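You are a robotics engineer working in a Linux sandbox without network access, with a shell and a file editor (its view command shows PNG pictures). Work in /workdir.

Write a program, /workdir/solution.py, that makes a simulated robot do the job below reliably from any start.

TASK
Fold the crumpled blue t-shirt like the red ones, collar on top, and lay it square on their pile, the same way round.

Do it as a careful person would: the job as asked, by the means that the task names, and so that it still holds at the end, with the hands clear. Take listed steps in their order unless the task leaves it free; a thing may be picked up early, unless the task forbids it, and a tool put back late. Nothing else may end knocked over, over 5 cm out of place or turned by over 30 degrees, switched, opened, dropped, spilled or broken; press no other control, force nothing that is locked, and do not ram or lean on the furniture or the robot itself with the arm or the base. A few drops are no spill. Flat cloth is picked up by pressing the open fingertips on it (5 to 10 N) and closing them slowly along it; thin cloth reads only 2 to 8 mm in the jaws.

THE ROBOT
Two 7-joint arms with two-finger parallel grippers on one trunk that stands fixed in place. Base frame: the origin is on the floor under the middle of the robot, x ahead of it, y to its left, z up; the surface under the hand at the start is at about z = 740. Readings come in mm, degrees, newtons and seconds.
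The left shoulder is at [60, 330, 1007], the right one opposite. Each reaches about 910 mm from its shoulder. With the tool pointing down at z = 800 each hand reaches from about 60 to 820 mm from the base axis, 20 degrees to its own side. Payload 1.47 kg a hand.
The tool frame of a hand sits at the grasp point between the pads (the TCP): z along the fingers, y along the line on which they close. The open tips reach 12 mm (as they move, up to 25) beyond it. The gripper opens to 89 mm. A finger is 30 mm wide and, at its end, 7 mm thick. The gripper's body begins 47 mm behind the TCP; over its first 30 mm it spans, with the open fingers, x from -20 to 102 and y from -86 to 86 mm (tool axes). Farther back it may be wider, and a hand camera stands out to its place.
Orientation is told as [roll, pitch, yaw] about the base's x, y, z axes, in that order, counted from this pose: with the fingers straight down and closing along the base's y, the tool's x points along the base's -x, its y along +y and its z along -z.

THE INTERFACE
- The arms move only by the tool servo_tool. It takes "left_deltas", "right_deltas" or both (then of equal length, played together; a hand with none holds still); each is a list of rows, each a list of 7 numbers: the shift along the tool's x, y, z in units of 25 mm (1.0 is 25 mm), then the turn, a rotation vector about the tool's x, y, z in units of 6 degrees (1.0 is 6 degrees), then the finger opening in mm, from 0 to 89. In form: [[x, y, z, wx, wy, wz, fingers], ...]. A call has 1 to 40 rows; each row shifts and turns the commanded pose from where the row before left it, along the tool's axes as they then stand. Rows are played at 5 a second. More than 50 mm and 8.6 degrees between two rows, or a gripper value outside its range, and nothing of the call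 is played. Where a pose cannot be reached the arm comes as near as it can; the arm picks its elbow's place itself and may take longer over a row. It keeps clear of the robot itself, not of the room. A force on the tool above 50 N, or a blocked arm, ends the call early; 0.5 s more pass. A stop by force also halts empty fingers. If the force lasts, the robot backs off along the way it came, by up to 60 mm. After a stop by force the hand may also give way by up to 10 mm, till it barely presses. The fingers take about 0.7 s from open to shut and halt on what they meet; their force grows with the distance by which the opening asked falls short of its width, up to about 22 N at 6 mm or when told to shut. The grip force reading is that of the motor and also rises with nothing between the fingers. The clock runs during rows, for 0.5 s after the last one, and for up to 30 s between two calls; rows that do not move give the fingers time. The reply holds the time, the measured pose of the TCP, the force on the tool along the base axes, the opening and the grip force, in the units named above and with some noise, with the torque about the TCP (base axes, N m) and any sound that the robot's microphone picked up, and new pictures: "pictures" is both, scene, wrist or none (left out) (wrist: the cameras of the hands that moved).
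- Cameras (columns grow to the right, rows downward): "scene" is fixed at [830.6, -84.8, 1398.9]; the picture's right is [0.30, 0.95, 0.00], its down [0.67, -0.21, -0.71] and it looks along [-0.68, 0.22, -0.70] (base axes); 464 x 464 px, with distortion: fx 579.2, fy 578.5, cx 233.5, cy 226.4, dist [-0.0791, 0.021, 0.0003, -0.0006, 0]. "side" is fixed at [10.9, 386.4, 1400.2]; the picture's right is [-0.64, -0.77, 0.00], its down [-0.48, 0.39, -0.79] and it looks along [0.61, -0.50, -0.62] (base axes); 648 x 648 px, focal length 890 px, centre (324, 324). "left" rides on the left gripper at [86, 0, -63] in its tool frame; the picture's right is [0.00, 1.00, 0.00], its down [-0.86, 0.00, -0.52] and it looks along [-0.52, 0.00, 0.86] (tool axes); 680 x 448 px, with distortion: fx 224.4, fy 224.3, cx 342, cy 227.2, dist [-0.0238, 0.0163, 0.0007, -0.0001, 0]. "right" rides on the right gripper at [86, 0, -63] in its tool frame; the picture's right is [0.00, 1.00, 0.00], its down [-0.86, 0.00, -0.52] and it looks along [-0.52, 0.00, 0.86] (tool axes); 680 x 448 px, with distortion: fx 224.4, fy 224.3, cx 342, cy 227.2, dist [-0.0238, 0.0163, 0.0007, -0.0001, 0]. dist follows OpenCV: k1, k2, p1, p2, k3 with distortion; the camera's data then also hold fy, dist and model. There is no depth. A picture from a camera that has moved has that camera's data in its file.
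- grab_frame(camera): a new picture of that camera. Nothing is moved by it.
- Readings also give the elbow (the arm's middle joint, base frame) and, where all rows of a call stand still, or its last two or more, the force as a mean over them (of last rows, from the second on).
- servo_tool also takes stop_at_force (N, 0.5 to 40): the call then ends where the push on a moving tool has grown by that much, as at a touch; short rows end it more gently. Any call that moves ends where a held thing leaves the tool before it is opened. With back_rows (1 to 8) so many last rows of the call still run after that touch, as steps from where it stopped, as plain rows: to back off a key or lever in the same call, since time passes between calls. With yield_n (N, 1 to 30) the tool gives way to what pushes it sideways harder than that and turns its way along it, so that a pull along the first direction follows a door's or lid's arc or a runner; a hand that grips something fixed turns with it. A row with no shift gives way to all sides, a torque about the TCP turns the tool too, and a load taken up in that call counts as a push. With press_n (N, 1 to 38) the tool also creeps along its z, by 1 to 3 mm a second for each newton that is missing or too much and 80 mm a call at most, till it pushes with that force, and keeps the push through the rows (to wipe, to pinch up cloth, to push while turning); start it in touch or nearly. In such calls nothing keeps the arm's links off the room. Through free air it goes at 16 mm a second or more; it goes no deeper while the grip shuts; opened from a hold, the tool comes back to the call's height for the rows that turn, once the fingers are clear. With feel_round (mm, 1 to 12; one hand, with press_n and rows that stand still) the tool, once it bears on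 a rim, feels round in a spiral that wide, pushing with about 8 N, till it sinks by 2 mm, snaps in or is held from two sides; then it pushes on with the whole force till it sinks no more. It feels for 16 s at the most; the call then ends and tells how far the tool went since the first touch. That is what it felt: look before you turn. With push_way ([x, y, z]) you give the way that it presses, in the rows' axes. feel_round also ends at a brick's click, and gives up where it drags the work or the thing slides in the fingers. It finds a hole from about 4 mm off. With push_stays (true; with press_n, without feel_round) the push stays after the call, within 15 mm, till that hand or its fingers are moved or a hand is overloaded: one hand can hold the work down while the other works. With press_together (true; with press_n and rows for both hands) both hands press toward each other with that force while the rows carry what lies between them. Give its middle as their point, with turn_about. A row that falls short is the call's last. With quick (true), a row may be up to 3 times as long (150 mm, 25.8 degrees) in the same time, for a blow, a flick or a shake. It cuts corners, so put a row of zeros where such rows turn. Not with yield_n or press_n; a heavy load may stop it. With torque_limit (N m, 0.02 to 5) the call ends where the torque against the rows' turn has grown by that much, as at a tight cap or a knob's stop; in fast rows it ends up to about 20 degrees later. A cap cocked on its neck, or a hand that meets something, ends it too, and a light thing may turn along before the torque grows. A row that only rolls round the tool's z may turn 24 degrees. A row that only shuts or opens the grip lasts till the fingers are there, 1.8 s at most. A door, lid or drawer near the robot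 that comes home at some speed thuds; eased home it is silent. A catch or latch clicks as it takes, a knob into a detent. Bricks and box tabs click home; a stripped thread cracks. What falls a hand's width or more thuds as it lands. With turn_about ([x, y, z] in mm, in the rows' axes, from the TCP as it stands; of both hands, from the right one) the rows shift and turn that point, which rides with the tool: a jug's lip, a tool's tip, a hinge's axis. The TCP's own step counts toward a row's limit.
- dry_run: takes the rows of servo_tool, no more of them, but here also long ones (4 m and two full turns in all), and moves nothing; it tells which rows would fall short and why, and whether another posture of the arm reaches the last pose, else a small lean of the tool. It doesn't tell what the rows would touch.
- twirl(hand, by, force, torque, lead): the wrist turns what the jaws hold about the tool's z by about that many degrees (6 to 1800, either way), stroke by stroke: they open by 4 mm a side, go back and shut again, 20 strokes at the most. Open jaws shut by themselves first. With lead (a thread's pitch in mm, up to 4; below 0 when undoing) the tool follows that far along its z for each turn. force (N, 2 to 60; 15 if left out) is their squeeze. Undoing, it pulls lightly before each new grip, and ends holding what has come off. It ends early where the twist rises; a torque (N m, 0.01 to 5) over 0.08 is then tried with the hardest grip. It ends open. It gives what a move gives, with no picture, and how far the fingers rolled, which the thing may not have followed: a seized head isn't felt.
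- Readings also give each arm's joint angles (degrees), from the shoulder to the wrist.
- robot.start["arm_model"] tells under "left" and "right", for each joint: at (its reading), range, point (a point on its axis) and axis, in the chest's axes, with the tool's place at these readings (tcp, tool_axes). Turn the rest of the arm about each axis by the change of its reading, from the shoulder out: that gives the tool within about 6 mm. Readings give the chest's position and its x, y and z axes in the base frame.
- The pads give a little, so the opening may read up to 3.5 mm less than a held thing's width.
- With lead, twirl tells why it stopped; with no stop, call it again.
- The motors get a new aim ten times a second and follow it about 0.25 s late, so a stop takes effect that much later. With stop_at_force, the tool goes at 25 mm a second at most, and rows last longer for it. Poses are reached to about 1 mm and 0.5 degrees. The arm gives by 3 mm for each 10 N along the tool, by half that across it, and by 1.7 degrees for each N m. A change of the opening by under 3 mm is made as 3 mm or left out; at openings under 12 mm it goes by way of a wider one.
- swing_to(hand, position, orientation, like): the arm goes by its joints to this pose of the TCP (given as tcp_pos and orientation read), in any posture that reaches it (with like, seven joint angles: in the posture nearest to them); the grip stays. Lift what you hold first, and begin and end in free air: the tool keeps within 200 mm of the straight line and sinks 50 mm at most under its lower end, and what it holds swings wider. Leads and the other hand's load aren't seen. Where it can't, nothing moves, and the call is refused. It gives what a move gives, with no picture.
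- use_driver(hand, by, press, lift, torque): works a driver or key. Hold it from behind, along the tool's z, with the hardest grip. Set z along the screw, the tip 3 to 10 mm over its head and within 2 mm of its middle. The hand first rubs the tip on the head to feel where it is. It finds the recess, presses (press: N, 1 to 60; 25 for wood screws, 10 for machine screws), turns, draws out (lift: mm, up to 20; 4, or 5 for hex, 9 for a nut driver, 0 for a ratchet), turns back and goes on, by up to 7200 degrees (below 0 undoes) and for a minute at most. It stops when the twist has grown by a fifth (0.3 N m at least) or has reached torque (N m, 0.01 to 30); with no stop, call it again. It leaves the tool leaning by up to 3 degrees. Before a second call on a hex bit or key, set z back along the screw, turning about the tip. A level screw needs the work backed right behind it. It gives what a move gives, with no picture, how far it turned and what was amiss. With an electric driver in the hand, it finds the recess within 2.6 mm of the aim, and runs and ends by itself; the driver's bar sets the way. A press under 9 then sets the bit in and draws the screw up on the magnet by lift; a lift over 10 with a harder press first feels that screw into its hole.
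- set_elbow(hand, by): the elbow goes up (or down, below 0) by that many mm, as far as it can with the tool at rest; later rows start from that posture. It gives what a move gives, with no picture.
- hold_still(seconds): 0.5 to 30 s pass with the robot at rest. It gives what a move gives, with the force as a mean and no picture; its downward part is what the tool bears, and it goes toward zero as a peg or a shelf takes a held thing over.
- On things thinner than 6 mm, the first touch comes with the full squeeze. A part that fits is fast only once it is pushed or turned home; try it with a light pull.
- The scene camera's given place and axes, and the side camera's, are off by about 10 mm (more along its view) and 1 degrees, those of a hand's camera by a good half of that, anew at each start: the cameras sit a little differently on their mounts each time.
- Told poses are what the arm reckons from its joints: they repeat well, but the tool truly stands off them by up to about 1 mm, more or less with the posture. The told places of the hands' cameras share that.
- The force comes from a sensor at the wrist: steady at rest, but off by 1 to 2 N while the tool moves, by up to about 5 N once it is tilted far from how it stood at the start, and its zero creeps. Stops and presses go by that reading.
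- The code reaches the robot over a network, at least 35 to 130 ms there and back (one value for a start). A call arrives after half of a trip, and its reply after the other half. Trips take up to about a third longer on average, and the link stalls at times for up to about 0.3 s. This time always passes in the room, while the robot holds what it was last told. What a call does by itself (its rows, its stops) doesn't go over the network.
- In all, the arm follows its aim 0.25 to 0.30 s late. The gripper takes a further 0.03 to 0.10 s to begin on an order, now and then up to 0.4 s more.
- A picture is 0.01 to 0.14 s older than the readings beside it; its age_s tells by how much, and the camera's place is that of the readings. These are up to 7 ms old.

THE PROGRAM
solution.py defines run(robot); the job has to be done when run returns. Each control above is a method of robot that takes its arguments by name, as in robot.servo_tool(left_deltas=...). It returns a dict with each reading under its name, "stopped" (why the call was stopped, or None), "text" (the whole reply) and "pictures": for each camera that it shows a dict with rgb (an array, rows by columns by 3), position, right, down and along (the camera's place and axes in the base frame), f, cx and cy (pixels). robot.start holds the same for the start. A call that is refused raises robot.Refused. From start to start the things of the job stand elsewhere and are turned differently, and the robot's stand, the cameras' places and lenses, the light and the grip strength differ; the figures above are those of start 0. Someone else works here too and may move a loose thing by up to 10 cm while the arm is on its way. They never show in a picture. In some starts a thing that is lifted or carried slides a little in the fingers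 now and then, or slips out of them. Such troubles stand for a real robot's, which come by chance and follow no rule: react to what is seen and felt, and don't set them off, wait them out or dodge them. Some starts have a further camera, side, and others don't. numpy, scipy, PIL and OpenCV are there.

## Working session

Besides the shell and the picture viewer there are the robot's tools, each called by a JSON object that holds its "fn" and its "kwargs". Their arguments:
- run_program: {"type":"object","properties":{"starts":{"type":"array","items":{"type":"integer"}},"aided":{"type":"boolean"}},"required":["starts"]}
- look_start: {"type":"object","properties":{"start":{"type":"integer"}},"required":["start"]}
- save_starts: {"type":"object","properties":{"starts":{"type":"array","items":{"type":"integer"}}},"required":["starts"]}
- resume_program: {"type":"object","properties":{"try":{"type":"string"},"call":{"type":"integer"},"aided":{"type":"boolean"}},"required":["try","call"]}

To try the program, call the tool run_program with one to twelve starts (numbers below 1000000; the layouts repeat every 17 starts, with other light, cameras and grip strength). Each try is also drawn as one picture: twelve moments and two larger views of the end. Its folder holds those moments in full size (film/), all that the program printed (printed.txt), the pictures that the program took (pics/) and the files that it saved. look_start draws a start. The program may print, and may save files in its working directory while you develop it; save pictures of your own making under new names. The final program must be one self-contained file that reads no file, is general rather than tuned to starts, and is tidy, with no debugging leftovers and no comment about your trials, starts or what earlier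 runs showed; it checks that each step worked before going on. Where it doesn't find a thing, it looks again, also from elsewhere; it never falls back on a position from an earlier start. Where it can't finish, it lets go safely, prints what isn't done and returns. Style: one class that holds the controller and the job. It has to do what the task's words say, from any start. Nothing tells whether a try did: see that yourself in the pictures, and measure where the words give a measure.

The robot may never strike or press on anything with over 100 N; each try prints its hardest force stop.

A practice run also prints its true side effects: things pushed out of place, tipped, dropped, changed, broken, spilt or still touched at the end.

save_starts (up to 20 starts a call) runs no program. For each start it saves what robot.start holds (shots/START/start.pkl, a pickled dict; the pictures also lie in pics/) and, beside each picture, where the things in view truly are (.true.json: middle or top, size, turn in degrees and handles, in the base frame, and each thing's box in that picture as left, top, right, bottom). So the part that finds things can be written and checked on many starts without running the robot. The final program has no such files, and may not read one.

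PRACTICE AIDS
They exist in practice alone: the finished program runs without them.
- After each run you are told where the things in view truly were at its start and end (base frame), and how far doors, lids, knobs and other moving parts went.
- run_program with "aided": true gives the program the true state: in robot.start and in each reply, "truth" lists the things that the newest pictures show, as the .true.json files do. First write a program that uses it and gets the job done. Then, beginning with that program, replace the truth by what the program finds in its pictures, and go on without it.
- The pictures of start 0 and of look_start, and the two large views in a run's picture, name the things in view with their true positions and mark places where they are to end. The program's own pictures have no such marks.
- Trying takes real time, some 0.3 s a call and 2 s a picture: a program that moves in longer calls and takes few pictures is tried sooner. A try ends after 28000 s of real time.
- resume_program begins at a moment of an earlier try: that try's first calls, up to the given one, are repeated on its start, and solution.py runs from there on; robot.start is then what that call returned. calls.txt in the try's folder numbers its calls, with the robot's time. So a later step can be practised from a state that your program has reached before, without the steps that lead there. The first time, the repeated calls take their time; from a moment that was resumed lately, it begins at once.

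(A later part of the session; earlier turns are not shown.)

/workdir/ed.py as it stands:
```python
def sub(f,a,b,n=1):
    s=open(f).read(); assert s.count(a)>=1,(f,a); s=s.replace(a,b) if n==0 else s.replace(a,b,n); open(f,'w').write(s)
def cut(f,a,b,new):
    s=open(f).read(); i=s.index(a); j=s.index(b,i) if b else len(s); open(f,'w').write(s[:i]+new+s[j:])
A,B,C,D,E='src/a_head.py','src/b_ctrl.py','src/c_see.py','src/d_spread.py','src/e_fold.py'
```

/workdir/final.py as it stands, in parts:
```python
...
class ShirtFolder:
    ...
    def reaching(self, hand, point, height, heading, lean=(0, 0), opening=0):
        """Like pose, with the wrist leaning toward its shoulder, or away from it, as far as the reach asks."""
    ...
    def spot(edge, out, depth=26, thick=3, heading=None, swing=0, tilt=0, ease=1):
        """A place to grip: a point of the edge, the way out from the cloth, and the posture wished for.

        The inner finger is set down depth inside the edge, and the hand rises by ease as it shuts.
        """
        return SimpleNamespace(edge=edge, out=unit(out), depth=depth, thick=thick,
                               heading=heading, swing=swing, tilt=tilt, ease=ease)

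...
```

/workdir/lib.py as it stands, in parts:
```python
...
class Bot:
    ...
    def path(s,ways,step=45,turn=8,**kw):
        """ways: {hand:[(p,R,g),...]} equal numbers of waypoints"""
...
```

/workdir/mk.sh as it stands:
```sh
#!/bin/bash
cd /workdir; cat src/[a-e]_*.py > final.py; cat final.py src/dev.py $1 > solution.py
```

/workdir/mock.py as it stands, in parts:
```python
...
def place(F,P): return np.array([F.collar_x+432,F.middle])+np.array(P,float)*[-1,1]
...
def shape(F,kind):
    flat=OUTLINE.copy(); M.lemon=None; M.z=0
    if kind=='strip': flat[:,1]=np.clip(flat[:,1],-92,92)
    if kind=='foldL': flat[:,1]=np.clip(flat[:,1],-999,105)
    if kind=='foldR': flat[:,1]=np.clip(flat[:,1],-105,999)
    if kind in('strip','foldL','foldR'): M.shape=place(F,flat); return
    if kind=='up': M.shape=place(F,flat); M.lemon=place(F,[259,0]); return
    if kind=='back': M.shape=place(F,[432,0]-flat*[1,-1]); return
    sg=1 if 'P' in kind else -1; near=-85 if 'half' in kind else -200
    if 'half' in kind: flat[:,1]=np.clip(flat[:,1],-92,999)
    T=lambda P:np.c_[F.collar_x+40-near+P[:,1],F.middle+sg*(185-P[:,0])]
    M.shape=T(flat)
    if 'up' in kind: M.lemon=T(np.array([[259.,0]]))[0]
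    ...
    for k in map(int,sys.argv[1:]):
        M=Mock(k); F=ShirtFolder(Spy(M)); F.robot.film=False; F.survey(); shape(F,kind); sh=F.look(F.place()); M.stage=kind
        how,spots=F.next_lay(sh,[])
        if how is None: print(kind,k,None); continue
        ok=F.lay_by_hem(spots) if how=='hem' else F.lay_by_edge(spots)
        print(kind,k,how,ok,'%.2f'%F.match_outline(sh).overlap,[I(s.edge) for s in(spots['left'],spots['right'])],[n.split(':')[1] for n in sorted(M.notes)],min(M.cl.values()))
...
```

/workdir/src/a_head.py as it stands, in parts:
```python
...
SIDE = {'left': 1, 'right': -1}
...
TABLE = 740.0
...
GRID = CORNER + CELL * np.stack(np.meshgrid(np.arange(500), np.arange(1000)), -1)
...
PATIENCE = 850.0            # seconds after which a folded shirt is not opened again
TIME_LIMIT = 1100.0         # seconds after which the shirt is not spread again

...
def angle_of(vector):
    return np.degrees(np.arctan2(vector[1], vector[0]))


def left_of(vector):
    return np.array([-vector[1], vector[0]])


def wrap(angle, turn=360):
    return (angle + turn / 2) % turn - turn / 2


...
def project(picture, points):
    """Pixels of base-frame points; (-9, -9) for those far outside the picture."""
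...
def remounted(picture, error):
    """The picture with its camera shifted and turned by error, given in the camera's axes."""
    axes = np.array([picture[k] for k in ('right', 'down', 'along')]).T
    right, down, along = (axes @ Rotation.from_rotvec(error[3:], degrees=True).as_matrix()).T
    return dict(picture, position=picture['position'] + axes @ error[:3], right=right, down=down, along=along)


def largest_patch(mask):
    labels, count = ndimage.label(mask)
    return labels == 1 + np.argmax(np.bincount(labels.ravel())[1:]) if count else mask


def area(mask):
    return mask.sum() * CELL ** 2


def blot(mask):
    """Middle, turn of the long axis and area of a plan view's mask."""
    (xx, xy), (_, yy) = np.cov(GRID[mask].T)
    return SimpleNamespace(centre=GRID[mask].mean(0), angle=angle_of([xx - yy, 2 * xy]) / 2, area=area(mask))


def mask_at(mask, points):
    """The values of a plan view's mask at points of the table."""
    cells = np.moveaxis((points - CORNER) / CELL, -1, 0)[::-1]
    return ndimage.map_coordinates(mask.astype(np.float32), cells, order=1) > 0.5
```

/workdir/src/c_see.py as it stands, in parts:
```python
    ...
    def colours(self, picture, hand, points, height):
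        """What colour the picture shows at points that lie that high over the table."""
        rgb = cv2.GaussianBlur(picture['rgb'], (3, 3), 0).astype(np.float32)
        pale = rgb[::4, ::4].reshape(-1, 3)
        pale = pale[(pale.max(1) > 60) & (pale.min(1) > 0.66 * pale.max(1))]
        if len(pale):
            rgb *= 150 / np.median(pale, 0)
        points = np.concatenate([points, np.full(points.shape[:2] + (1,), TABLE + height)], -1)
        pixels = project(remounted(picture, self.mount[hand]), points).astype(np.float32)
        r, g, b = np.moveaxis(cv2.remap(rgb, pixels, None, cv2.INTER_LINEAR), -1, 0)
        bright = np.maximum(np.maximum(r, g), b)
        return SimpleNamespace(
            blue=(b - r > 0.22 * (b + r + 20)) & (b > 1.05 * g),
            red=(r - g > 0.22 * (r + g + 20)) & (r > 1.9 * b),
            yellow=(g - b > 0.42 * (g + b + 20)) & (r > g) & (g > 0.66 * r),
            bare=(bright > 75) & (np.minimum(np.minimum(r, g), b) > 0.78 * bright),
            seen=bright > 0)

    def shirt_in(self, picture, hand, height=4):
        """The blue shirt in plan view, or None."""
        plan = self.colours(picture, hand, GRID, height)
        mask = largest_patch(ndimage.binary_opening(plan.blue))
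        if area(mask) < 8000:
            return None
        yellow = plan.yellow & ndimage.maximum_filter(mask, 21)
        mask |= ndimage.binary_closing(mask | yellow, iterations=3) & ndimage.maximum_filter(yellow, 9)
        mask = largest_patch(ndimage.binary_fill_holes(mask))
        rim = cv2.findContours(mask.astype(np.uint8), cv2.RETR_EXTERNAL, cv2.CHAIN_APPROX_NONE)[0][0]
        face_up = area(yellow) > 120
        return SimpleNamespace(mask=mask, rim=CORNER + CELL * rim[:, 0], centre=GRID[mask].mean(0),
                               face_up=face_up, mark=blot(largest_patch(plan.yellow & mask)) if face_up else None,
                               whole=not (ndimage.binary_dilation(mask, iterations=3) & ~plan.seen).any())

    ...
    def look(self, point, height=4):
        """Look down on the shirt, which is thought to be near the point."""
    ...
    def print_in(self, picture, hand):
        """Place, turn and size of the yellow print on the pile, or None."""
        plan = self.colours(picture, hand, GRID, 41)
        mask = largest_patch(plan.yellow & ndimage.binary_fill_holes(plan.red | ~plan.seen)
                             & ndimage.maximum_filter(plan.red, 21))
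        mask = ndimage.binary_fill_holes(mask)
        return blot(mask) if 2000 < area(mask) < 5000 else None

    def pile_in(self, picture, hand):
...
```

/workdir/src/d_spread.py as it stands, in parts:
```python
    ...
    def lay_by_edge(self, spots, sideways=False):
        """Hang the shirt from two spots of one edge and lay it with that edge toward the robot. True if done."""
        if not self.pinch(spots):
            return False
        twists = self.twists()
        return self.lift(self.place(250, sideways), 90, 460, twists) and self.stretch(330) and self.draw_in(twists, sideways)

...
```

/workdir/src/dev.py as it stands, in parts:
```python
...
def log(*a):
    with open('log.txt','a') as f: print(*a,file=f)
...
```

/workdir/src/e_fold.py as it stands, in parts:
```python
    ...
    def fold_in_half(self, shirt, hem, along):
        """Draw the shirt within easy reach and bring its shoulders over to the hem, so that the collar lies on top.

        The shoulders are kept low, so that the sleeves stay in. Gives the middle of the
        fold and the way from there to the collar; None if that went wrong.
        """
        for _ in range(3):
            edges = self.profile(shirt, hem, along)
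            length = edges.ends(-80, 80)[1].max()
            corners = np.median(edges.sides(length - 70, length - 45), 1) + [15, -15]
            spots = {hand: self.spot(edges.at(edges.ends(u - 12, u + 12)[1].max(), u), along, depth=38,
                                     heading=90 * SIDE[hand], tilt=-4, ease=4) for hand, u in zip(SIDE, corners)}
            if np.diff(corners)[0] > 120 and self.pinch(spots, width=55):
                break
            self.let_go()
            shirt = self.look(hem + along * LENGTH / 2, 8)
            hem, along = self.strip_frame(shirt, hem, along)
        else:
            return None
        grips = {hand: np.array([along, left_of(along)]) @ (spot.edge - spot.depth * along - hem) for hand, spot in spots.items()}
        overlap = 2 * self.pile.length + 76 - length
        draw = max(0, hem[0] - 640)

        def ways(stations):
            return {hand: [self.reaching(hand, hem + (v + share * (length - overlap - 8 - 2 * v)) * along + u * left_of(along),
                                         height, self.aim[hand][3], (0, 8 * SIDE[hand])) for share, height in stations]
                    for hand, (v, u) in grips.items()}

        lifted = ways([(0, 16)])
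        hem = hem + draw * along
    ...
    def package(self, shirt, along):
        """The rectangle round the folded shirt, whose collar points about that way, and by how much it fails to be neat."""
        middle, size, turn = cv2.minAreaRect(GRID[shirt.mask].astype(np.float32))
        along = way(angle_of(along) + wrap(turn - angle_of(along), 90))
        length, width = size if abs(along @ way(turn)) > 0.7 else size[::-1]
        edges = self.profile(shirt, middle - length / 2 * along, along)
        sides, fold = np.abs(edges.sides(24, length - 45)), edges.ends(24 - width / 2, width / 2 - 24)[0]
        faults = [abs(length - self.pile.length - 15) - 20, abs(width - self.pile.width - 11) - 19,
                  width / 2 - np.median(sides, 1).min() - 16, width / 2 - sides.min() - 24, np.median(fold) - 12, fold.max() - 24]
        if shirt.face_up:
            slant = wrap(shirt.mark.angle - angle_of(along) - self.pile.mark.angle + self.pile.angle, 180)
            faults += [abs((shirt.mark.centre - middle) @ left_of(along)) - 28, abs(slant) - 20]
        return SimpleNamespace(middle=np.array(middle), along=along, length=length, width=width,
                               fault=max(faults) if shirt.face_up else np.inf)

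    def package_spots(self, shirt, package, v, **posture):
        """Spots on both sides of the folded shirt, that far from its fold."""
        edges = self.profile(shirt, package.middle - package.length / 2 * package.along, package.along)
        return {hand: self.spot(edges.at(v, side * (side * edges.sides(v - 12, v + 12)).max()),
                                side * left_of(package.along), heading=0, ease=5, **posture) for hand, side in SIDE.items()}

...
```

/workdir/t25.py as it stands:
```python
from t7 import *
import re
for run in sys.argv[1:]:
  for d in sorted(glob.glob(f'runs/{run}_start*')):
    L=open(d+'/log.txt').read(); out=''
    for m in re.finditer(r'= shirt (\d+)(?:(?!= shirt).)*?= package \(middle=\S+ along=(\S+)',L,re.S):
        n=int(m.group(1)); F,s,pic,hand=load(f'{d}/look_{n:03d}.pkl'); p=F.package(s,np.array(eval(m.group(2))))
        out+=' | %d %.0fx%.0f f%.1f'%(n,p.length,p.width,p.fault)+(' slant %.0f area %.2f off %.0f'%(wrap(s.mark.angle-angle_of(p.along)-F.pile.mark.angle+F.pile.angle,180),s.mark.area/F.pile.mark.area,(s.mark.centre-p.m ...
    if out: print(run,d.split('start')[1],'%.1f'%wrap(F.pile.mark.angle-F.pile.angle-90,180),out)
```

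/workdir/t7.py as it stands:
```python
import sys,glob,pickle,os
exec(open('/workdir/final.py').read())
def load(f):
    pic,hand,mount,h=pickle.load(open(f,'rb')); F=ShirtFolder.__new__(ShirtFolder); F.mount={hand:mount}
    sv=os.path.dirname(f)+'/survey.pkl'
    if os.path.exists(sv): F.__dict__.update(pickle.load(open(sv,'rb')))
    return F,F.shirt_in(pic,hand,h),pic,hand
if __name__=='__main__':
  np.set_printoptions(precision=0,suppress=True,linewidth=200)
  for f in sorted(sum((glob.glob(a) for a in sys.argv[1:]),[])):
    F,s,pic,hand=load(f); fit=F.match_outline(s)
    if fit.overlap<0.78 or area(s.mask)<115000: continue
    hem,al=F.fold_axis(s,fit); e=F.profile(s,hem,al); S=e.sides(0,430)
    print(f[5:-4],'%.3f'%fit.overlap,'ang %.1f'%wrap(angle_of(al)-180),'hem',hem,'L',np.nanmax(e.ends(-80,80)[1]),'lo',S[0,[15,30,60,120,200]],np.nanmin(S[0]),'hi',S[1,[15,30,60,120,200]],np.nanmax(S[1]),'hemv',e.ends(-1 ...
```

```bash
cd /workdir; cat > e18.py <<'EOF'
from ed import *
cut(A,"def blot(mask)","def mask_at(",'''def blot(mask):
    """Middle, turn of the long axis and area of a mask's main body without its narrow parts; or None."""
    disk = cv2.getStructuringElement(cv2.MORPH_ELLIPSE, (15, 15))
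    body = largest_patch(cv2.morphologyEx(mask.astype(np.uint8), cv2.MORPH_OPEN, disk) > 0)
    if not body.any():
        return None
    (xx, xy), (_, yy) = np.cov(GRID[body].T)
    return SimpleNamespace(centre=GRID[body].mean(0), angle=angle_of([xx - yy, 2 * xy]) / 2, area=area(body))


''')
sub(C,"""        mask = ndimage.binary_fill_holes(mask)
        return blot(mask) if 2000 < area(mask) < 5000 else None
""","""        mark = blot(ndimage.binary_fill_holes(mask))
        return mark if mark and 1900 < mark.area < 5000 else None
""")
sub(C,"""        face_up = area(yellow) > 120
""","")
sub(C,"face_up=face_up, mark=blot(largest_patch(plan.yellow & mask)) if face_up else None,","face_up=area(yellow) > 120, mark=blot(ndimage.binary_fill_holes(plan.yellow & mask)),")
cut(E,"        faults = [abs(length - self.pile.length - 15)","    def package_spots",'''        faults = [abs(length - self.pile.length - 15) - 20, abs(width - self.pile.width - 11) - 19,
                  width / 2 - np.median(sides, 1).min() - 16, width / 2 - sides.min() - 24,
                  np.median(fold) - 12, fold.max() - 24]
        if shirt.mark is None:
            faults.append(np.inf)
        else:
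            slant = wrap(shirt.mark.angle - angle_of(along) - self.pile.mark.angle + self.pile.angle, 180)
            faults += [abs((shirt.mark.centre - middle) @ left_of(along)) - 28, abs(slant) - 22]
        return SimpleNamespace(middle=np.array(middle), along=along, length=length, width=width, fault=max(faults))

''')
sub(E,"""        grips = {hand: np.array([along, left_of(along)]) @ (spot.edge - spot.depth * along - hem) for hand, spot in spots.items()}
""","""        grips = {hand: np.array([along, left_of(along)]) @ (spot.edge - spot.depth * along - hem) for hand, spot in spots.items()}
        lead = {hand: 3 * side * self.free_side for hand, side in SIDE.items()}
""")
sub(E,"""            return {hand: [self.reaching(hand, hem + (v + share * (length - overlap - 8 - 2 * v)) * along + u * left_of(along),
                                         height, self.aim[hand][3], (0, 8 * SIDE[hand])) for share, height in stations]
                    for hand, (v, u) in grips.items()}
""","""            ends = {hand: length - overlap - 8 - v - lead[hand] for hand, (v, _) in grips.items()}
            return {hand: [self.reaching(hand, hem + (v + share * (ends[hand] - v)) * along + u * left_of(along),
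                                         height, self.aim[hand][3], (0, 8 * SIDE[hand])) for share, height in stations]
                    for hand, (v, u) in grips.items()}
""")
sub(E,"""        The shoulders are kept low, so that the sleeves stay in. Gives the middle of the
        fold and the way from there to the collar; None if that went wrong.""","""        The shoulders are kept low, so that the sleeves stay in, and the side that was folded last leads
        a little. Gives the middle of the fold and the way from there to the collar; None if that went wrong.""")
sub(A,"TIME_LIMIT = 1100.0","TIME_LIMIT = 1400.0")
s=open('mock.py').read()
s=s.replace("F.middle+sg*(185-P[:,0])]","F.place(0,True)[1]+sg*(185-P[:,0])]").replace("F.collar_x+40-near","F.collar_x+float(os.environ.get('X',0))-near").replace("sh=F.look(F.place()); M.stage=kind","sh=F.look(F.place(216,kind[0] in 'PM')); M.stage=kind").replace("else F.lay_by_edge(spots)","else F.lay_by_edge(spots,how!='shoulders')")
open('mock.py','w').write(s)
EOF
python3 e18.py; ./mk.sh; cat > t27.py <<'EOF'
import re
s=open('/workdir/t25.py').read().replace("p=F.package(","F.pile.mark.angle=F.pile.angle+95; p=F.package(").replace("if s.face_up else","if s.mark else")
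exec(s)
EOF
python3 t27.py 021 023 024 | cut -c1-130; K="P M Pup Mup strip foldL foldR up" python3 mock.py 11 9 1 14 3 0 16 7
```

```text
021 717 5.0  | 85 199x198 f9.7 slant 12 area 0.50 off 8
021 722 5.0  | 84 218x186 f-6.8 slant 7 area 0.63 off 0 | 100 218x186 f-7.0 slant -0 area 0.65 off -6
021 723 5.0  | 87 211x184 f0.1 slant 15 area 0.58 off 1 | 104 211x198 f0.4 slant 0 area 0.65 off 5
021 725 5.0  | 99 218x212 f6.0 slant 9 area 0.57 off 15
021 729 5.0  | 86 212x208 f2.0 slant 18 area 0.58 off -1 | 107 255x210 f40.8 slant 7 area 0.68 off -7
021 734 5.0  | 75 216x192 f-5.0 slant -6 area 0.62 off 9 | 100 218x192 f-6.7 slant -11 area 0.62 off 7 | 106 219x192 f-8.0 slant -
021 736 5.0  | 81 223x186 f-8.1 slant 8 area 0.64 off 2 | 103 216x188 f-7.2 slant 1 area 0.66 off -1
021 740 5.0  | 94 238x192 f12.9 slant 35 area 0.50 off 6 | 113 226x190 f-2.7 slant 19 area 0.60 off 8
021 742 5.0  | 96 215x195 f-4.0 slant -5 area 0.69 off 6 | 110 216x192 f-5.5 slant 1 area 0.69 off 5
021 745 5.0  | 83 224x181 f-11.0 slant 5 area 0.63 off 7 | 100 226x184 f-9.8 slant 1 area 0.62 off 6
023 782 5.0  | 87 230x199 f-9.3 slant 10 area 0.65 off 4
023 785 5.0  | 87 218x188 f-7.0 slant -9 area 0.67 off -3
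023 787 5.0  | 81 234x196 f-1.9 slant 20 area 0.59 off 6
023 790 5.0  | 94 230x203 f1.4 slant 16 area 0.54 off -2
023 791 5.0  | 79 240x218 f10.0 slant 18 area 0.58 off 1
023 795 5.0  | 88 224x186 f-9.3 slant 13 area 0.62 off -2
023 796 5.0  | 99 216x188 f-6.7 slant 7 area 0.58 off 4
023 801 5.0  | 91 225x184 f-11.0 slant 1 area 0.70 off 11 | 110 218x184 f-9.0 slant 2 area 0.61 off 9
023 802 5.0  | 88 230x190 f-10.0 slant -1 area 0.65 off 8 | 113 225x195 f-9.0 slant -1 area 0.64 off 7
023 806 5.0  | 84 213x166 f2.1 slant 4 area 0.66 off 6
023 810 5.0  | 86 218x214 f63.0 slant 85 area 0.19 off -11
024 817 5.0  | 77 223x200 f0.8 slant 7 area 0.64 off 26
024 819 5.0  | 85 224x192 f0.9 slant 13 area 0.66 off 13
024 821 5.0  | 86 223x203 f0.7 slant -3 area 0.69 off -6
024 823 5.0  | 77 221x184 f-10.0 slant 4 area 0.61 off 3
024 824 5.0  | 78 222x192 f-8.0 slant 8 area 0.64 off 2
024 825 5.0  | 83 232x202 f-5.0 slant 7 area 0.68 off -3
024 827 5.0  | 88 226x182 f-10.0 slant 10 area 0.59 off -6
024 829 5.0  | 99 228x172 f-1.6 slant 5 area 0.66 off 9
024 830 5.0  | 110 222x180 f-10.0 slant 0 area 0.60 off 10
024 832 5.0  | 84 228x174 f-7.7 slant 2 area 0.67 off 4
024 842 5.0  | 100 213x179 f4.0 slant 26 area 0.48 off 8
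024 844 5.0  | 89 224x174 f-8.0 slant 7 area 0.55 off 15
P 11 shoulders True 0.96 ['476,-103', '726,-103'] ['left lean>50', 'right lean>50'] 1
P 9 shoulders True 0.95 ['428,18', '678,19'] ['right lean>50', 'right twist-150'] 46
P 1 shoulders True 0.96 ['427,-78', '677,-78'] [] 29
P 14 hem True 0.96 ['398,250', '709,249'] ['right lean>50'] 107
P 3 hem True 0.97 ['400,-32', '710,-32'] [] 45
P 0 shoulders True 0.97 ['370,-79', '620,-79'] [] 44
P 16 hem True 0.97 ['341,298', '650,298'] ['right lean>50'] 102
P 7 hem True 0.96 ['350,300', '659,300'] ['right lean>50'] 106
M 11 hem True 0.96 ['756,-68', '447,-69'] [] 73
M 9 hem True 0.96 ['709,53', '398,54'] ['left twist-150', 'left twist-160'] 10
M 1 hem True 0.96 ['706,-44', '397,-45'] [] 71
M 14 hem True 0.96 ['707,-117', '399,-117'] [] 85
M 3 shoulders True 0.97 ['680,3', '430,4'] ['left lean>50', 'left twist140'] 47
M 0 hem True 0.97 ['649,-43', '341,-43'] [] 54
M 16 hem True 0.97 ['650,-68', '340,-68'] [] 83
M 7 hem True 0.96 ['658,-68', '349,-69'] [] 80
Pup 11 shoulders True 0.96 ['726,-103', '476,-103'] ['left lean>50', 'right lean>50'] 15
Pup 9 shoulders True 0.95 ['678,19', '428,18'] ['right lean>50'] 35
Pup 1 shoulders True 0.96 ['677,-78', '427,-78'] [] 50
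Pup 14 shoulders True 0.96 ['678,-153', '428,-153'] [] 27
Pup 3 hem True 0.97 ['710,-32', '400,-32'] [] 52
Pup 0 shoulders True 0.97 ['620,-79', '370,-79'] [] 55
Pup 16 shoulders True 0.97 ['620,-103', '370,-103'] [] 60
Pup 7 shoulders True 0.96 ['629,-102', '379,-102'] [] 62
Mup 11 hem True 0.96 ['447,-69', '756,-68'] [] 18
Mup 9 hem True 0.96 ['398,54', '709,53'] [] 58
Mup 1 hem True 0.96 ['397,-45', '706,-44'] [] 26
Mup 14 hem True 0.96 ['399,-117', '708,-118'] [] 4
Mup 3 shoulders True 0.97 ['430,4', '680,3'] ['left lean>50'] 39
Mup 0 hem True 0.97 ['341,-43', '650,-44'] [] 39
Mup 16 hem True 0.97 ['340,-68', '651,-69'] [] 34
Mup 7 hem True 0.96 ['349,-69', '658,-68'] [] 30
strip 11 fold True 0.54 ['474,92', '789,92'] ['right lean>50'] -22
strip 9 fold True 0.55 ['739,145', '424,145'] ['right lean>50'] 10
strip 1 fold True 0.55 ['739,-55', '424,-55'] ['right lean>50'] 50
strip 14 fold True 0.55 ['424,92', '739,92'] [] 40
strip 3 fold True 0.54 ['741,-123', '426,-123'] ['left far640', 'left far650', 'left lean>50', 'left twist140'] 53
strip 0 fold True 0.55 ['366,-6', '681,-5'] ['right twist-150'] 72
strip 16 fold True 0.55 ['366,92', '681,92'] ['right twist-150'] 78
strip 7 fold True 0.55 ['691,92', '376,92'] [] 43
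foldL 11 shoulders True 0.80 ['420,81', '437,-139'] ['left lean>50', 'right lean>50'] 98
foldL 9 flank True 0.81 ['763,80', '469,12'] ['right lean>50'] 68
foldL 1 flank True 0.81 ['762,-119', '468,-187'] ['right lean>50'] 18
foldL 14 flank True 0.81 ['763,-157', '468,-225'] ['left lean>50'] 31
foldL 3 shoulders True 0.81 ['372,-135', '389,-353'] ['left lean>50', 'left twist140'] 104
foldL 0 flank True 0.81 ['703,-71', '408,-140'] [] 113
foldL 16 flank True 0.80 ['703,-157', '408,-227'] [] 59
foldL 7 flank True 0.81 ['715,-158', '420,-225'] [] 44
foldR 11 shoulders True 0.81 ['436,138', '420,-81'] ['left lean>50', 'right lean>50'] 97
foldR 9 shoulders True 0.81 ['388,377', '370,157'] ['right lean>50', 'right twist-150'] 108
foldR 1 flank True 0.81 ['468,263', '762,194'] ['right lean>50'] 84
foldR 14 flank True 0.81 ['469,225', '763,158'] ['right lean>50'] 30
foldR 3 flank True 0.81 ['468,12', '763,-58'] ['left lean>50'] 73
foldR 0 flank True 0.80 ['409,313', '703,243'] ['right lean>50'] 60
foldR 16 flank True 0.81 ['409,226', '703,157'] [] 59
foldR 7 flank True 0.81 ['420,225', '714,157'] [] 44
up 11 tips True 0.96 ['833,154', '834,-154'] ['right lean>50'] 59
up 9 flank True 0.97 ['761,80', '466,10'] ['right lean>50'] 70
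up 1 flank True 0.97 ['464,264', '759,195'] ['right lean>50'] 87
up 14 flank True 0.97 ['760,-157', '465,-226'] [] 41
up 3 flank True 0.96 ['466,11', '761,-58'] ['left lean>50'] 76
up 0 flank True 0.97 ['701,-71', '406,-140'] [] 114
up 16 flank True 0.96 ['406,226', '701,157'] [] 59
up 7 flank True 0.97 ['417,226', '712,157'] [] 46
```

```bash
cd /workdir; cat > t28.py <<'EOF'
from t7 import *
import re
np.set_printoptions(precision=2,suppress=True,linewidth=200)
out=[]
for d in sorted(glob.glob('runs/01[89]_start*')+glob.glob('runs/02*_start*')):
    if not os.path.exists(d+'/log.txt'): continue
    L=open(d+'/log.txt').read()
    for m in re.finditer(r'= shirt (\d+)(?:(?!= shirt).)*?= package \(',L,re.S):
        f=f'{d}/look_{int(m.group(1)):03d}.pkl'
        if not os.path.exists(f): continue
        F,s,pic,hand=load(f)
        rgb=cv2.GaussianBlur(pic['rgb'],(3,3),0).astype(np.float32); pale=rgb[::4,::4].reshape(-1,3); pale=pale[(pale.max(1)>60)&(pale.min(1)>0.66*pale.max(1))]; raw=rgb.copy(); rgb*=150/np.median(pale,0)
        px=project(remounted(pic,F.mount[hand]),np.dstack([GRID,np.full(GRID.shape[:2],TABLE+pickle.load(open(f,'rb'))[3])])).astype(np.float32)
        P=cv2.remap(rgb,px,None,cv2.INTER_LINEAR); r,g,b=np.moveaxis(P,-1,0)
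        hole=s.mask&(g>1.3*b)
        core=ndimage.binary_erosion(hole,iterations=7)
        if core.sum()<5: continue
        leaf=ndimage.binary_erosion(hole&~ndimage.binary_dilation(core,iterations=11),iterations=1)
        q=lambda x,m:np.percentile(x[m],[5,95]) if m.any() else np.zeros(2)
        out.append((q(r/g,core)[0],f[5:-4],q(r/g,core),q((g-b)/(g+b+20),core),q(r/np.maximum(g,1),leaf)))
out.sort(key=lambda o:o[0])
for o in out[:8]+out[-5:]: print(*o[1:])
print(len(out),'min sat',sorted(o[3][0] for o in out)[:5],'leaf r/g med',np.percentile([o[4][0] for o in out],[5,50,95,100]))
EOF
python3 t28.py 2>&1 | grep -v Warn
```

```text
  out.append((q(r/g,core)[0],f[5:-4],q(r/g,core),q((g-b)/(g+b+20),core),q(r/np.maximum(g,1),leaf)))
  out.append((q(r/g,core)[0],f[5:-4],q(r/g,core),q((g-b)/(g+b+20),core),q(r/np.maximum(g,1),leaf)))
023_start796/look_099 [1.02 1.17] [0.62 0.72] [0.49 0.52]
022_start750/look_102 [1.09 1.12] [0.54 0.61] [0.52 0.54]
023_start801/look_091 [1.09 1.1 ] [0.68 0.72] [0.36 0.38]
022_start780/look_099 [1.11 1.13] [0.64 0.73] [0.47 0.51]
023_start806/look_084 [1.11 1.13] [0.66 0.72] [0.48 0.51]
021_start722/look_100 [1.11 1.13] [0.61 0.68] [0.43 0.45]
021_start740/look_113 [1.12 1.14] [0.7  0.76] [0.44 0.47]
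020_start627/look_061 [1.12 1.14] [0.68 0.74] [0.38 0.41]
020_start623/look_078 [1.15 1.17] [0.61 0.67] [0.46 0.5 ]
020_start621/look_136 [1.15 1.17] [0.62 0.69] [0.49 0.5 ]
024_start819/look_085 [1.15 1.16] [0.63 0.66] [0.45 0.47]
021_start745/look_083 [1.15 1.16] [0.69 0.74] [0.46 0.5 ]
021_start742/look_096 [1.16 1.17] [0.64 0.68] [0.45 0.46]
82 min sat [np.float64(0.41344547271728516), np.float64(0.49018759429454806), np.float64(0.5203589916229248), np.float64(0.5397786736488343), np.float64(0.5412221699953079)] leaf r/g med [0.34 0.45 0.52 0.55]
```

```bash
cd /workdir; sed -i 's/out.sort(key=lambda o:o\[0\])/out=[o for o in out if np.isfinite(o[0])]; out.sort(key=lambda o:o[0]); print([o[1:] for o in out if "810" in o[1] or "790" in o[1]])/' t28.py; python3 t28.py 2>&1 | grep -v -e Warn -e append; python3 - <<'EOF'
import pickle,cv2,numpy as np
ims=[]
for f in ('023_start810/look_086','023_start790/look_094'):
    p=pickle.load(open(f'/workdir/runs/{f}.pkl','rb'))[0]['rgb']; ims.append(p[:,:,::-1])
cv2.imwrite('/workdir/v/m.png',np.hstack(ims))
EOF
```

```text
[('023_start810/look_086', array([1.12, 1.13]), array([0.41, 0.51]), array([0.55, 0.56])), ('023_start790/look_094', array([1.13, 1.15]), array([0.72, 0.81]), array([0.35, 0.43]))]
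023_start796/look_099 [1.02 1.17] [0.62 0.72] [0.49 0.52]
022_start750/look_102 [1.09 1.12] [0.54 0.61] [0.52 0.54]
023_start801/look_091 [1.09 1.1 ] [0.68 0.72] [0.36 0.38]
022_start780/look_099 [1.11 1.13] [0.64 0.73] [0.47 0.51]
023_start806/look_084 [1.11 1.13] [0.66 0.72] [0.48 0.51]
021_start722/look_100 [1.11 1.13] [0.61 0.68] [0.43 0.45]
021_start740/look_113 [1.12 1.14] [0.7  0.76] [0.44 0.47]
020_start627/look_061 [1.12 1.14] [0.68 0.74] [0.38 0.41]
020_start623/look_078 [1.15 1.17] [0.61 0.67] [0.46 0.5 ]
020_start621/look_136 [1.15 1.17] [0.62 0.69] [0.49 0.5 ]
024_start819/look_085 [1.15 1.16] [0.63 0.66] [0.45 0.47]
021_start745/look_083 [1.15 1.16] [0.69 0.74] [0.46 0.5 ]
021_start742/look_096 [1.16 1.17] [0.64 0.68] [0.45 0.46]
82 min sat [np.float64(0.41344547271728516), np.float64(0.49018759429454806), np.float64(0.5203589916229248), np.float64(0.5397786736488343), np.float64(0.5412221699953079)] leaf r/g med [0.34 0.45 0.52 0.55]
```

View /workdir/v/m.png

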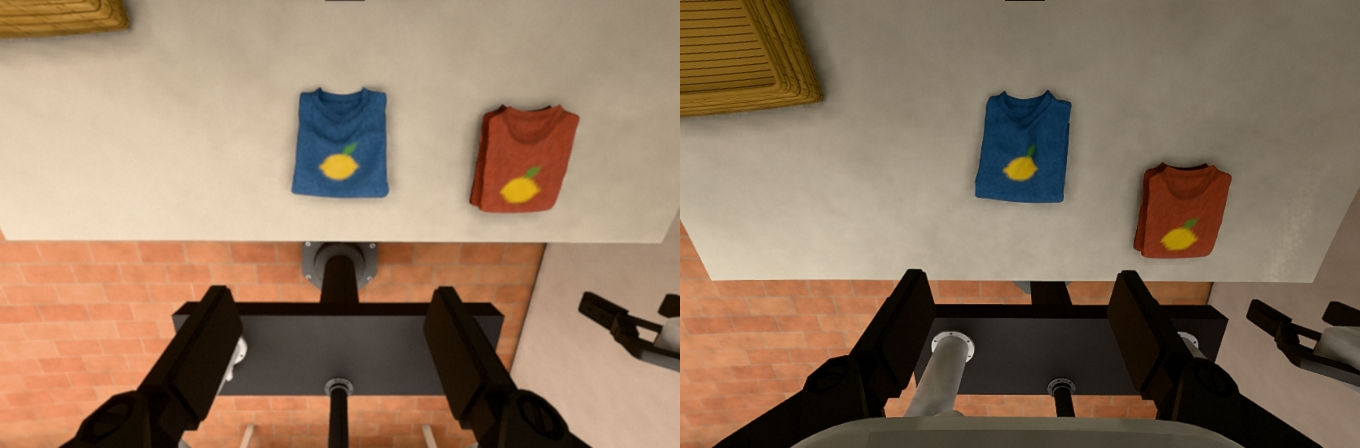

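```bash
cd /workdir; cp final.py /tmp/before.py; sed -i 's/yellow=(g - b > 0.42 \*/yellow=(g - b > 0.33 */' src/c_see.py; ./mk.sh; cat > t29.py <<'EOF'
import glob,pickle,numpy as np,sys
G=[]
for f in ('/workdir/old/final023.py','/workdir/final.py'):
    g={}; exec(open(f).read(),g); G.append(g)
n=0; D=[]
for f in sorted(glob.glob('/workdir/runs/02[234]_start*/look_*.pkl')):
    pic,hand,mount,h=pickle.load(open(f,'rb')); R=[]
    for g in G:
        F=g['ShirtFolder'].__new__(g['ShirtFolder']); F.mount={hand:mount}; R.append((F.shirt_in(pic,hand,h),F.print_in(pic,hand)))
    (s0,p0),(s1,p1)=R; n+=1
    if s0.face_up!=s1.face_up or abs(int(s0.mask.sum())-int(s1.mask.sum()))>40 or (p0 is None)!=(p1 is None): print(f[14:],s0.face_up,s1.face_up,s0.mask.sum(),s1.mask.sum(),p0 and p0.area,p1 and p1.area)
    if p0 and p1: D.append([*(p1.centre-p0.centre),p1.area/p0.area,G[0]['wrap'](p1.angle-90,180),p1.area])
print(n,np.percentile(D,[0,2,50,98,100],axis=0).round(2))
EOF
cat old/src023/[a-e]_*.py > old/final023.py; time python3 t29.py
```

```text
023_start785/look_110.pkl True True 17285 17385 None None
433 [[-4.71000e+00 -9.80000e-01  8.50000e-01 -3.55000e+00  3.14400e+03]
 [-4.20000e-01 -3.40000e-01  9.50000e-01  1.90000e-01  3.17600e+03]
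 [ 6.00000e-02  1.70000e-01  9.80000e-01  3.58000e+00  3.33200e+03]
 [ 7.80000e-01  9.00000e-01  1.13000e+00  1.05400e+01  3.61912e+03]
 [ 1.10000e+00  2.37000e+00  1.15000e+00  1.32000e+01  3.66000e+03]]
real	2m1.912s
user	1m46.547s
sys	0m22.175s
```

```bash
cd /workdir; ./mk.sh; python3 mock.py 0 1 2 3 4 5 6 7 8 9 10 11 12 13 14 15 16 | cut -c1-12 | tr '\n' ' '; python3 -m pyflakes final.py 2>&1 | head; awk 'length>130' final.py | wc -l; cp final.py solution.py; rm -rf old/src025; cp -r src old/src025; tail -3 solution.py; wc solution.py
```

```text
0 136 ['fold 1 136 ['fold 2 136 ['fold 3 161 ['afte 4 136 ['fold 5 135 ['afte 6 136 ['fold 7 136 ['fold 8 141 ['afte 9 142 ['afte 10 136 ['fol 11 135 ['fol 12 136 ['fol 13 137 ['aft 14 137 ['aft 15 136 ['fol 16 137 ['fol 
python3.13: No module named pyflakes
2

def run(robot):
    ShirtFolder(robot).run()
 1232  8406 68510 solution.py
```

{"fn": "run_program", "kwargs": {"starts": [850,851,852,853,854,855,856,857,858,859,860,861]}}

```text
start 850: the program ran to its end; ended at 266 s after 110 calls; force stops 0; side effects: none; picture: runs/025_start850/film.png
truly, at the start (base frame, mm): blue t-shirt middle [519.0, 114.0, 766.0], its own corners (two of the hem, then the upper outer ends) [[538.0, 110.0, 741.0], [496.0, 162.0, 741.0], [469.0, 195.0, 745.0], [595.0, 51.0, 741.0]], the middle of its top edge [503.0, 228.0, 741.0], 24% lying open; folded red t-shirt middle [425.0, -295.0, 771.0], turned -89.0 degrees; folded red t-shirt middle [435.0, -291.0, 750.0], turned -91.0 degrees
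truly, at the end (base frame, mm): blue t-shirt middle [412.0, -296.0, 795.0], its own corners (two of the hem, then the upper outer ends) [[491.0, -278.0, 787.0], [476.0, -352.0, 793.0], [436.0, -271.0, 802.0], [431.0, -289.0, 786.0]], the middle of its top edge [527.0, -292.0, 783.0], 28% lying open; folded red t-shirt middle [425.0, -295.0, 771.0], turned -89.0 degrees; folded red t-shirt middle [435.0, -291.0, 750.0], turned -91.0 degrees

start 851: the program ran to its end; ended at 228 s after 101 calls; force stops 0; side effects: none; picture: runs/025_start851/film.png
truly, at the start (base frame, mm): blue t-shirt middle [622.0, 49.0, 766.0], its own corners (two of the hem, then the upper outer ends) [[637.0, 37.0, 741.0], [624.0, 102.0, 741.0], [616.0, 143.0, 745.0], [660.0, -43.0, 741.0]], the middle of its top edge [660.0, 157.0, 741.0], 24% lying open; folded red t-shirt middle [525.0, -344.0, 771.0], turned -89.0 degrees; folded red t-shirt middle [535.0, -340.0, 750.0], turned -91.0 degrees
truly, at the end (base frame, mm): blue t-shirt middle [518.0, -346.0, 795.0], its own corners (two of the hem, then the upper outer ends) [[587.0, -338.0, 797.0], [591.0, -395.0, 790.0], [530.0, -361.0, 786.0], [532.0, -314.0, 808.0]], the middle of its top edge [623.0, -345.0, 783.0], 28% lying open; folded red t-shirt middle [525.0, -344.0, 771.0], turned -89.0 degrees; folded red t-shirt middle [535.0, -340.0, 750.0], turned -91.0 degrees

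start 852: the program ran to its end; ended at 500 s after 200 calls; force stops 0; side effects: none; picture: runs/025_start852/film.png
truly, at the start (base frame, mm): blue t-shirt middle [490.0, -12.0, 766.0], its own corners (two of the hem, then the upper outer ends) [[507.0, -20.0, 741.0], [478.0, 41.0, 741.0], [460.0, 78.0, 745.0], [549.0, -91.0, 741.0]], the middle of its top edge [500.0, 103.0, 741.0], 24% lying open; folded red t-shirt middle [375.0, -345.0, 771.0], turned -89.0 degrees; folded red t-shirt middle [385.0, -341.0, 750.0], turned -91.0 degrees
truly, at the end (base frame, mm): blue t-shirt middle [363.0, -349.0, 797.0], its own corners (two of the hem, then the upper outer ends) [[421.0, -315.0, 797.0], [437.0, -421.0, 793.0], [410.0, -305.0, 807.0], [362.0, -319.0, 787.0]], the middle of its top edge [468.0, -345.0, 783.0], 27% lying open; folded red t-shirt middle [375.0, -345.0, 771.0], turned -89.0 degrees; folded red t-shirt middle [385.0, -341.0, 750.0], turned -91.0 degrees

start 853: the program ran to its end; ended at 276 s after 112 calls; force stops 0; side effects: none; picture: runs/025_start853/film.png
truly, at the start (base frame, mm): blue t-shirt middle [608.0, -337.0, 766.0], its own corners (two of the hem, then the upper outer ends) [[626.0, -342.0, 741.0], [589.0, -287.0, 741.0], [566.0, -252.0, 745.0], [678.0, -407.0, 741.0]], the middle of its top edge [602.0, -222.0, 741.0], 24% lying open; folded red t-shirt middle [525.0, -745.0, 771.0], turned -89.0 degrees; folded red t-shirt middle [535.0, -741.0, 750.0], turned -91.0 degrees
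truly, at the end (base frame, mm): blue t-shirt middle [490.0, -740.0, 796.0], its own corners (two of the hem, then the upper outer ends) [[563.0, -753.0, 788.0], [560.0, -788.0, 795.0], [488.0, -733.0, 791.0], [502.0, -672.0, 799.0]], the middle of its top edge [608.0, -736.0, 783.0], 27% lying open; folded red t-shirt middle [508.0, -737.0, 771.0], turned -93.0 degrees; folded red t-shirt middle [518.0, -741.0, 750.0], turned -93.0 degrees

start 854: the program ran to its end; ended at 301 s after 120 calls; force stops 0; side effects: none; picture: runs/025_start854/film.png
truly, at the start (base frame, mm): blue t-shirt middle [516.0, 24.0, 766.0], its own corners (two of the hem, then the upper outer ends) [[535.0, 20.0, 741.0], [494.0, 73.0, 741.0], [467.0, 105.0, 745.0], [591.0, -40.0, 741.0]], the middle of its top edge [501.0, 138.0, 741.0], 24% lying open; folded red t-shirt middle [425.0, -395.0, 771.0], turned -89.0 degrees; folded red t-shirt middle [435.0, -390.0, 750.0], turned -91.0 degrees
truly, at the end (base frame, mm): blue t-shirt middle [415.0, -396.0, 796.0], its own corners (two of the hem, then the upper outer ends) [[486.0, -385.0, 793.0], [488.0, -424.0, 788.0], [421.0, -439.0, 791.0], [426.0, -372.0, 791.0]], the middle of its top edge [521.0, -392.0, 783.0], 26% lying open; folded red t-shirt middle [425.0, -395.0, 771.0], turned -89.0 degrees; folded red t-shirt middle [435.0, -390.0, 750.0], turned -91.0 degrees

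start 855: the program ran to its end; ended at 242 s after 100 calls; force stops 0; side effects: none; picture: runs/025_start855/film.png
truly, at the start (base frame, mm): blue t-shirt middle [405.0, 158.0, 766.0], its own corners (two of the hem, then the upper outer ends) [[419.0, 145.0, 741.0], [411.0, 211.0, 741.0], [405.0, 252.0, 745.0], [436.0, 64.0, 741.0]], the middle of its top edge [450.0, 263.0, 741.0], 24% lying open; folded red t-shirt middle [425.0, -245.0, 771.0], turned -89.0 degrees; folded red t-shirt middle [435.0, -240.0, 750.0], turned -91.0 degrees
truly, at the end (base frame, mm): blue t-shirt middle [419.0, -248.0, 797.0], its own corners (two of the hem, then the upper outer ends) [[502.0, -233.0, 797.0], [500.0, -264.0, 791.0], [438.0, -262.0, 786.0], [398.0, -242.0, 786.0]], the middle of its top edge [531.0, -249.0, 783.0], 26% lying open; folded red t-shirt middle [425.0, -245.0, 771.0], turned -89.0 degrees; folded red t-shirt middle [435.0, -240.0, 750.0], turned -91.0 degrees

start 856: the program ran to its end; ended at 255 s after 98 calls; force stops 0; side effects: none; picture: runs/025_start856/film.png
truly, at the start (base frame, mm): blue t-shirt middle [509.0, 73.0, 766.0], its own corners (two of the hem, then the upper outer ends) [[528.0, 75.0, 741.0], [474.0, 113.0, 741.0], [439.0, 137.0, 745.0], [600.0, 33.0, 741.0]], the middle of its top edge [462.0, 178.0, 741.0], 24% lying open; folded red t-shirt middle [425.0, -345.0, 771.0], turned -89.0 degrees; folded red t-shirt middle [435.0, -341.0, 750.0], turned -91.0 degrees
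truly, at the end (base frame, mm): blue t-shirt middle [422.0, -346.0, 795.0], its own corners (two of the hem, then the upper outer ends) [[503.0, -320.0, 787.0], [499.0, -394.0, 792.0], [452.0, -374.0, 786.0], [424.0, -304.0, 792.0]], the middle of its top edge [535.0, -346.0, 783.0], 28% lying open; folded red t-shirt middle [425.0, -345.0, 771.0], turned -89.0 degrees; folded red t-shirt middle [435.0, -341.0, 750.0], turned -91.0 degrees

start 857: the program ran to its end; ended at 251 s after 102 calls; force stops 0; side effects: none; picture: runs/025_start857/film.png
truly, at the start (base frame, mm): blue t-shirt middle [545.0, 34.0, 766.0], its own corners (two of the hem, then the upper outer ends) [[562.0, 25.0, 741.0], [538.0, 87.0, 741.0], [523.0, 126.0, 745.0], [597.0, -50.0, 741.0]], the middle of its top edge [565.0, 147.0, 741.0], 24% lying open; folded red t-shirt middle [475.0, -394.0, 771.0], turned -89.0 degrees; folded red t-shirt middle [485.0, -390.0, 750.0], turned -91.0 degrees
truly, at the end (base frame, mm): blue t-shirt middle [461.0, -396.0, 796.0], its own corners (two of the hem, then the upper outer ends) [[538.0, -369.0, 790.0], [531.0, -422.0, 789.0], [500.0, -446.0, 794.0], [484.0, -397.0, 791.0]], the middle of its top edge [573.0, -393.0, 783.0], 28% lying open; folded red t-shirt middle [475.0, -395.0, 771.0], turned -89.0 degrees; folded red t-shirt middle [485.0, -390.0, 750.0], turned -91.0 degrees

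start 858: the program ran to its end; ended at 253 s after 102 calls; force stops 0; side effects: none; picture: runs/025_start858/film.png
truly, at the start (base frame, mm): blue t-shirt middle [571.0, 84.0, 766.0], its own corners (two of the hem, then the upper outer ends) [[587.0, 73.0, 741.0], [568.0, 137.0, 741.0], [555.0, 177.0, 745.0], [617.0, -4.0, 741.0]], the middle of its top edge [599.0, 195.0, 741.0], 24% lying open; folded red t-shirt middle [475.0, -244.0, 771.0], turned -89.0 degrees; folded red t-shirt middle [485.0, -240.0, 750.0], turned -91.0 degrees
truly, at the end (base frame, mm): blue t-shirt middle [466.0, -242.0, 796.0], its own corners (two of the hem, then the upper outer ends) [[533.0, -225.0, 788.0], [542.0, -259.0, 793.0], [443.0, -321.0, 807.0], [463.0, -246.0, 789.0]], the middle of its top edge [570.0, -229.0, 788.0], 27% lying open; folded red t-shirt middle [475.0, -244.0, 771.0], turned -89.0 degrees; folded red t-shirt middle [485.0, -240.0, 750.0], turned -91.0 degrees

start 859: the program ran to its end; ended at 243 s after 102 calls; force stops 0; side effects: none; picture: runs/025_start859/film.png
truly, at the start (base frame, mm): blue t-shirt middle [572.0, 182.0, 766.0], its own corners (two of the hem, then the upper outer ends) [[589.0, 174.0, 741.0], [563.0, 235.0, 741.0], [545.0, 273.0, 745.0], [628.0, 101.0, 741.0]], the middle of its top edge [586.0, 296.0, 741.0], 24% lying open; folded red t-shirt middle [525.0, -144.0, 771.0], turned -89.0 degrees; folded red t-shirt middle [535.0, -140.0, 750.0], turned -91.0 degrees
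truly, at the end (base frame, mm): blue t-shirt middle [517.0, -142.0, 796.0], its own corners (two of the hem, then the upper outer ends) [[619.0, -109.0, 791.0], [591.0, -207.0, 797.0], [525.0, -154.0, 786.0], [514.0, -106.0, 790.0]], the middle of its top edge [622.0, -130.0, 792.0], 27% lying open; folded red t-shirt middle [525.0, -144.0, 771.0], turned -89.0 degrees; folded red t-shirt middle [535.0, -140.0, 750.0], turned -91.0 degrees

start 860: the program ran to its end; ended at 276 s after 116 calls; force stops 0; side effects: none; picture: runs/025_start860/film.png
truly, at the start (base frame, mm): blue t-shirt middle [544.0, 131.0, 766.0], its own corners (two of the hem, then the upper outer ends) [[563.0, 127.0, 741.0], [521.0, 179.0, 741.0], [495.0, 212.0, 745.0], [620.0, 67.0, 741.0]], the middle of its top edge [528.0, 245.0, 741.0], 24% lying open; folded red t-shirt middle [425.0, -295.0, 771.0], turned -89.0 degrees; folded red t-shirt middle [435.0, -291.0, 750.0], turned -91.0 degrees
truly, at the end (base frame, mm): blue t-shirt middle [417.0, -304.0, 796.0], its own corners (two of the hem, then the upper outer ends) [[493.0, -248.0, 792.0], [482.0, -321.0, 792.0], [441.0, -381.0, 796.0], [472.0, -285.0, 787.0]], the middle of its top edge [511.0, -295.0, 783.0], 26% lying open; folded red t-shirt middle [425.0, -295.0, 771.0], turned -89.0 degrees; folded red t-shirt middle [435.0, -291.0, 750.0], turned -91.0 degrees

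start 861: the program ran to its end; ended at 716 s after 283 calls; force stops 0; side effects: none; picture: runs/025_start861/film.png
truly, at the start (base frame, mm): blue t-shirt middle [597.0, -15.0, 766.0], its own corners (two of the hem, then the upper outer ends) [[612.0, -26.0, 741.0], [595.0, 38.0, 741.0], [583.0, 79.0, 745.0], [641.0, -104.0, 741.0]], the middle of its top edge [627.0, 96.0, 741.0], 24% lying open; folded red t-shirt middle [575.0, -394.0, 771.0], turned -89.0 degrees; folded red t-shirt middle [585.0, -390.0, 750.0], turned -91.0 degrees
truly, at the end (base frame, mm): blue t-shirt middle [568.0, -396.0, 796.0], its own corners (two of the hem, then the upper outer ends) [[640.0, -382.0, 791.0], [631.0, -443.0, 790.0], [582.0, -425.0, 790.0], [594.0, -415.0, 786.0]], the middle of its top edge [675.0, -388.0, 783.0], 27% lying open; folded red t-shirt middle [575.0, -394.0, 771.0], turned -89.0 degrees; folded red t-shirt middle [585.0, -390.0, 750.0], turned -91.0 degrees
```

```bash
cd /workdir; for d in runs/025_start*; do echo -n "${d##*start}: "; cat $d/printed.txt | tr '\n' ' '; echo; done; ls runs/025_start850 runs/025_start850/film; ls runs/025_start850/pics | tail -12; cat runs/025_start850/pics/$(ls runs/025_start850/pics | grep json | tail -1); tail -5 runs/025_start850/calls.txt | cut -c1-200
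```

```text
850: 
851: 
852: 
853: 
854: 
855: 
856: 
857: 
858: 
859: 
860: 
861: 
runs/025_start850:
calls.txt
film
film.png
pics
printed.txt
solution.py

runs/025_start850/film:
00_0s.png
01_19s.png
02_38s.png
03_51s.png
04_73s.png
05_96s.png
06_115s.png
07_145s.png
08_175s.png
09_200s.png
10_238s.png
11_266s.png
121_right.json
121_right.png
122_left.json
122_left.png
122_right.json
122_right.png
133_left.json
133_left.png
133_right.json
133_right.png
140_right.json
140_right.png
{"position": [441.4, -292.1, 1269.5], "right": [0.0014, -1.0, -0.002], "down": [-0.9538, -0.0019, 0.3004], "along": [-0.3004, 0.0015, -0.9538], "f": 224.4, "cx": 342.0, "cy": 227.2, "fy": 224.3, "dist": [-0.0238, 0.0163, 0.0007, -0.0001, 0], "model": "radial", "age_s": 0.047}106 259.1 s servo_tool
107 262.4 s servo_tool
108 263.8 s swing_to
109 265.8 s servo_tool
110 265.9 s grab_frame
```

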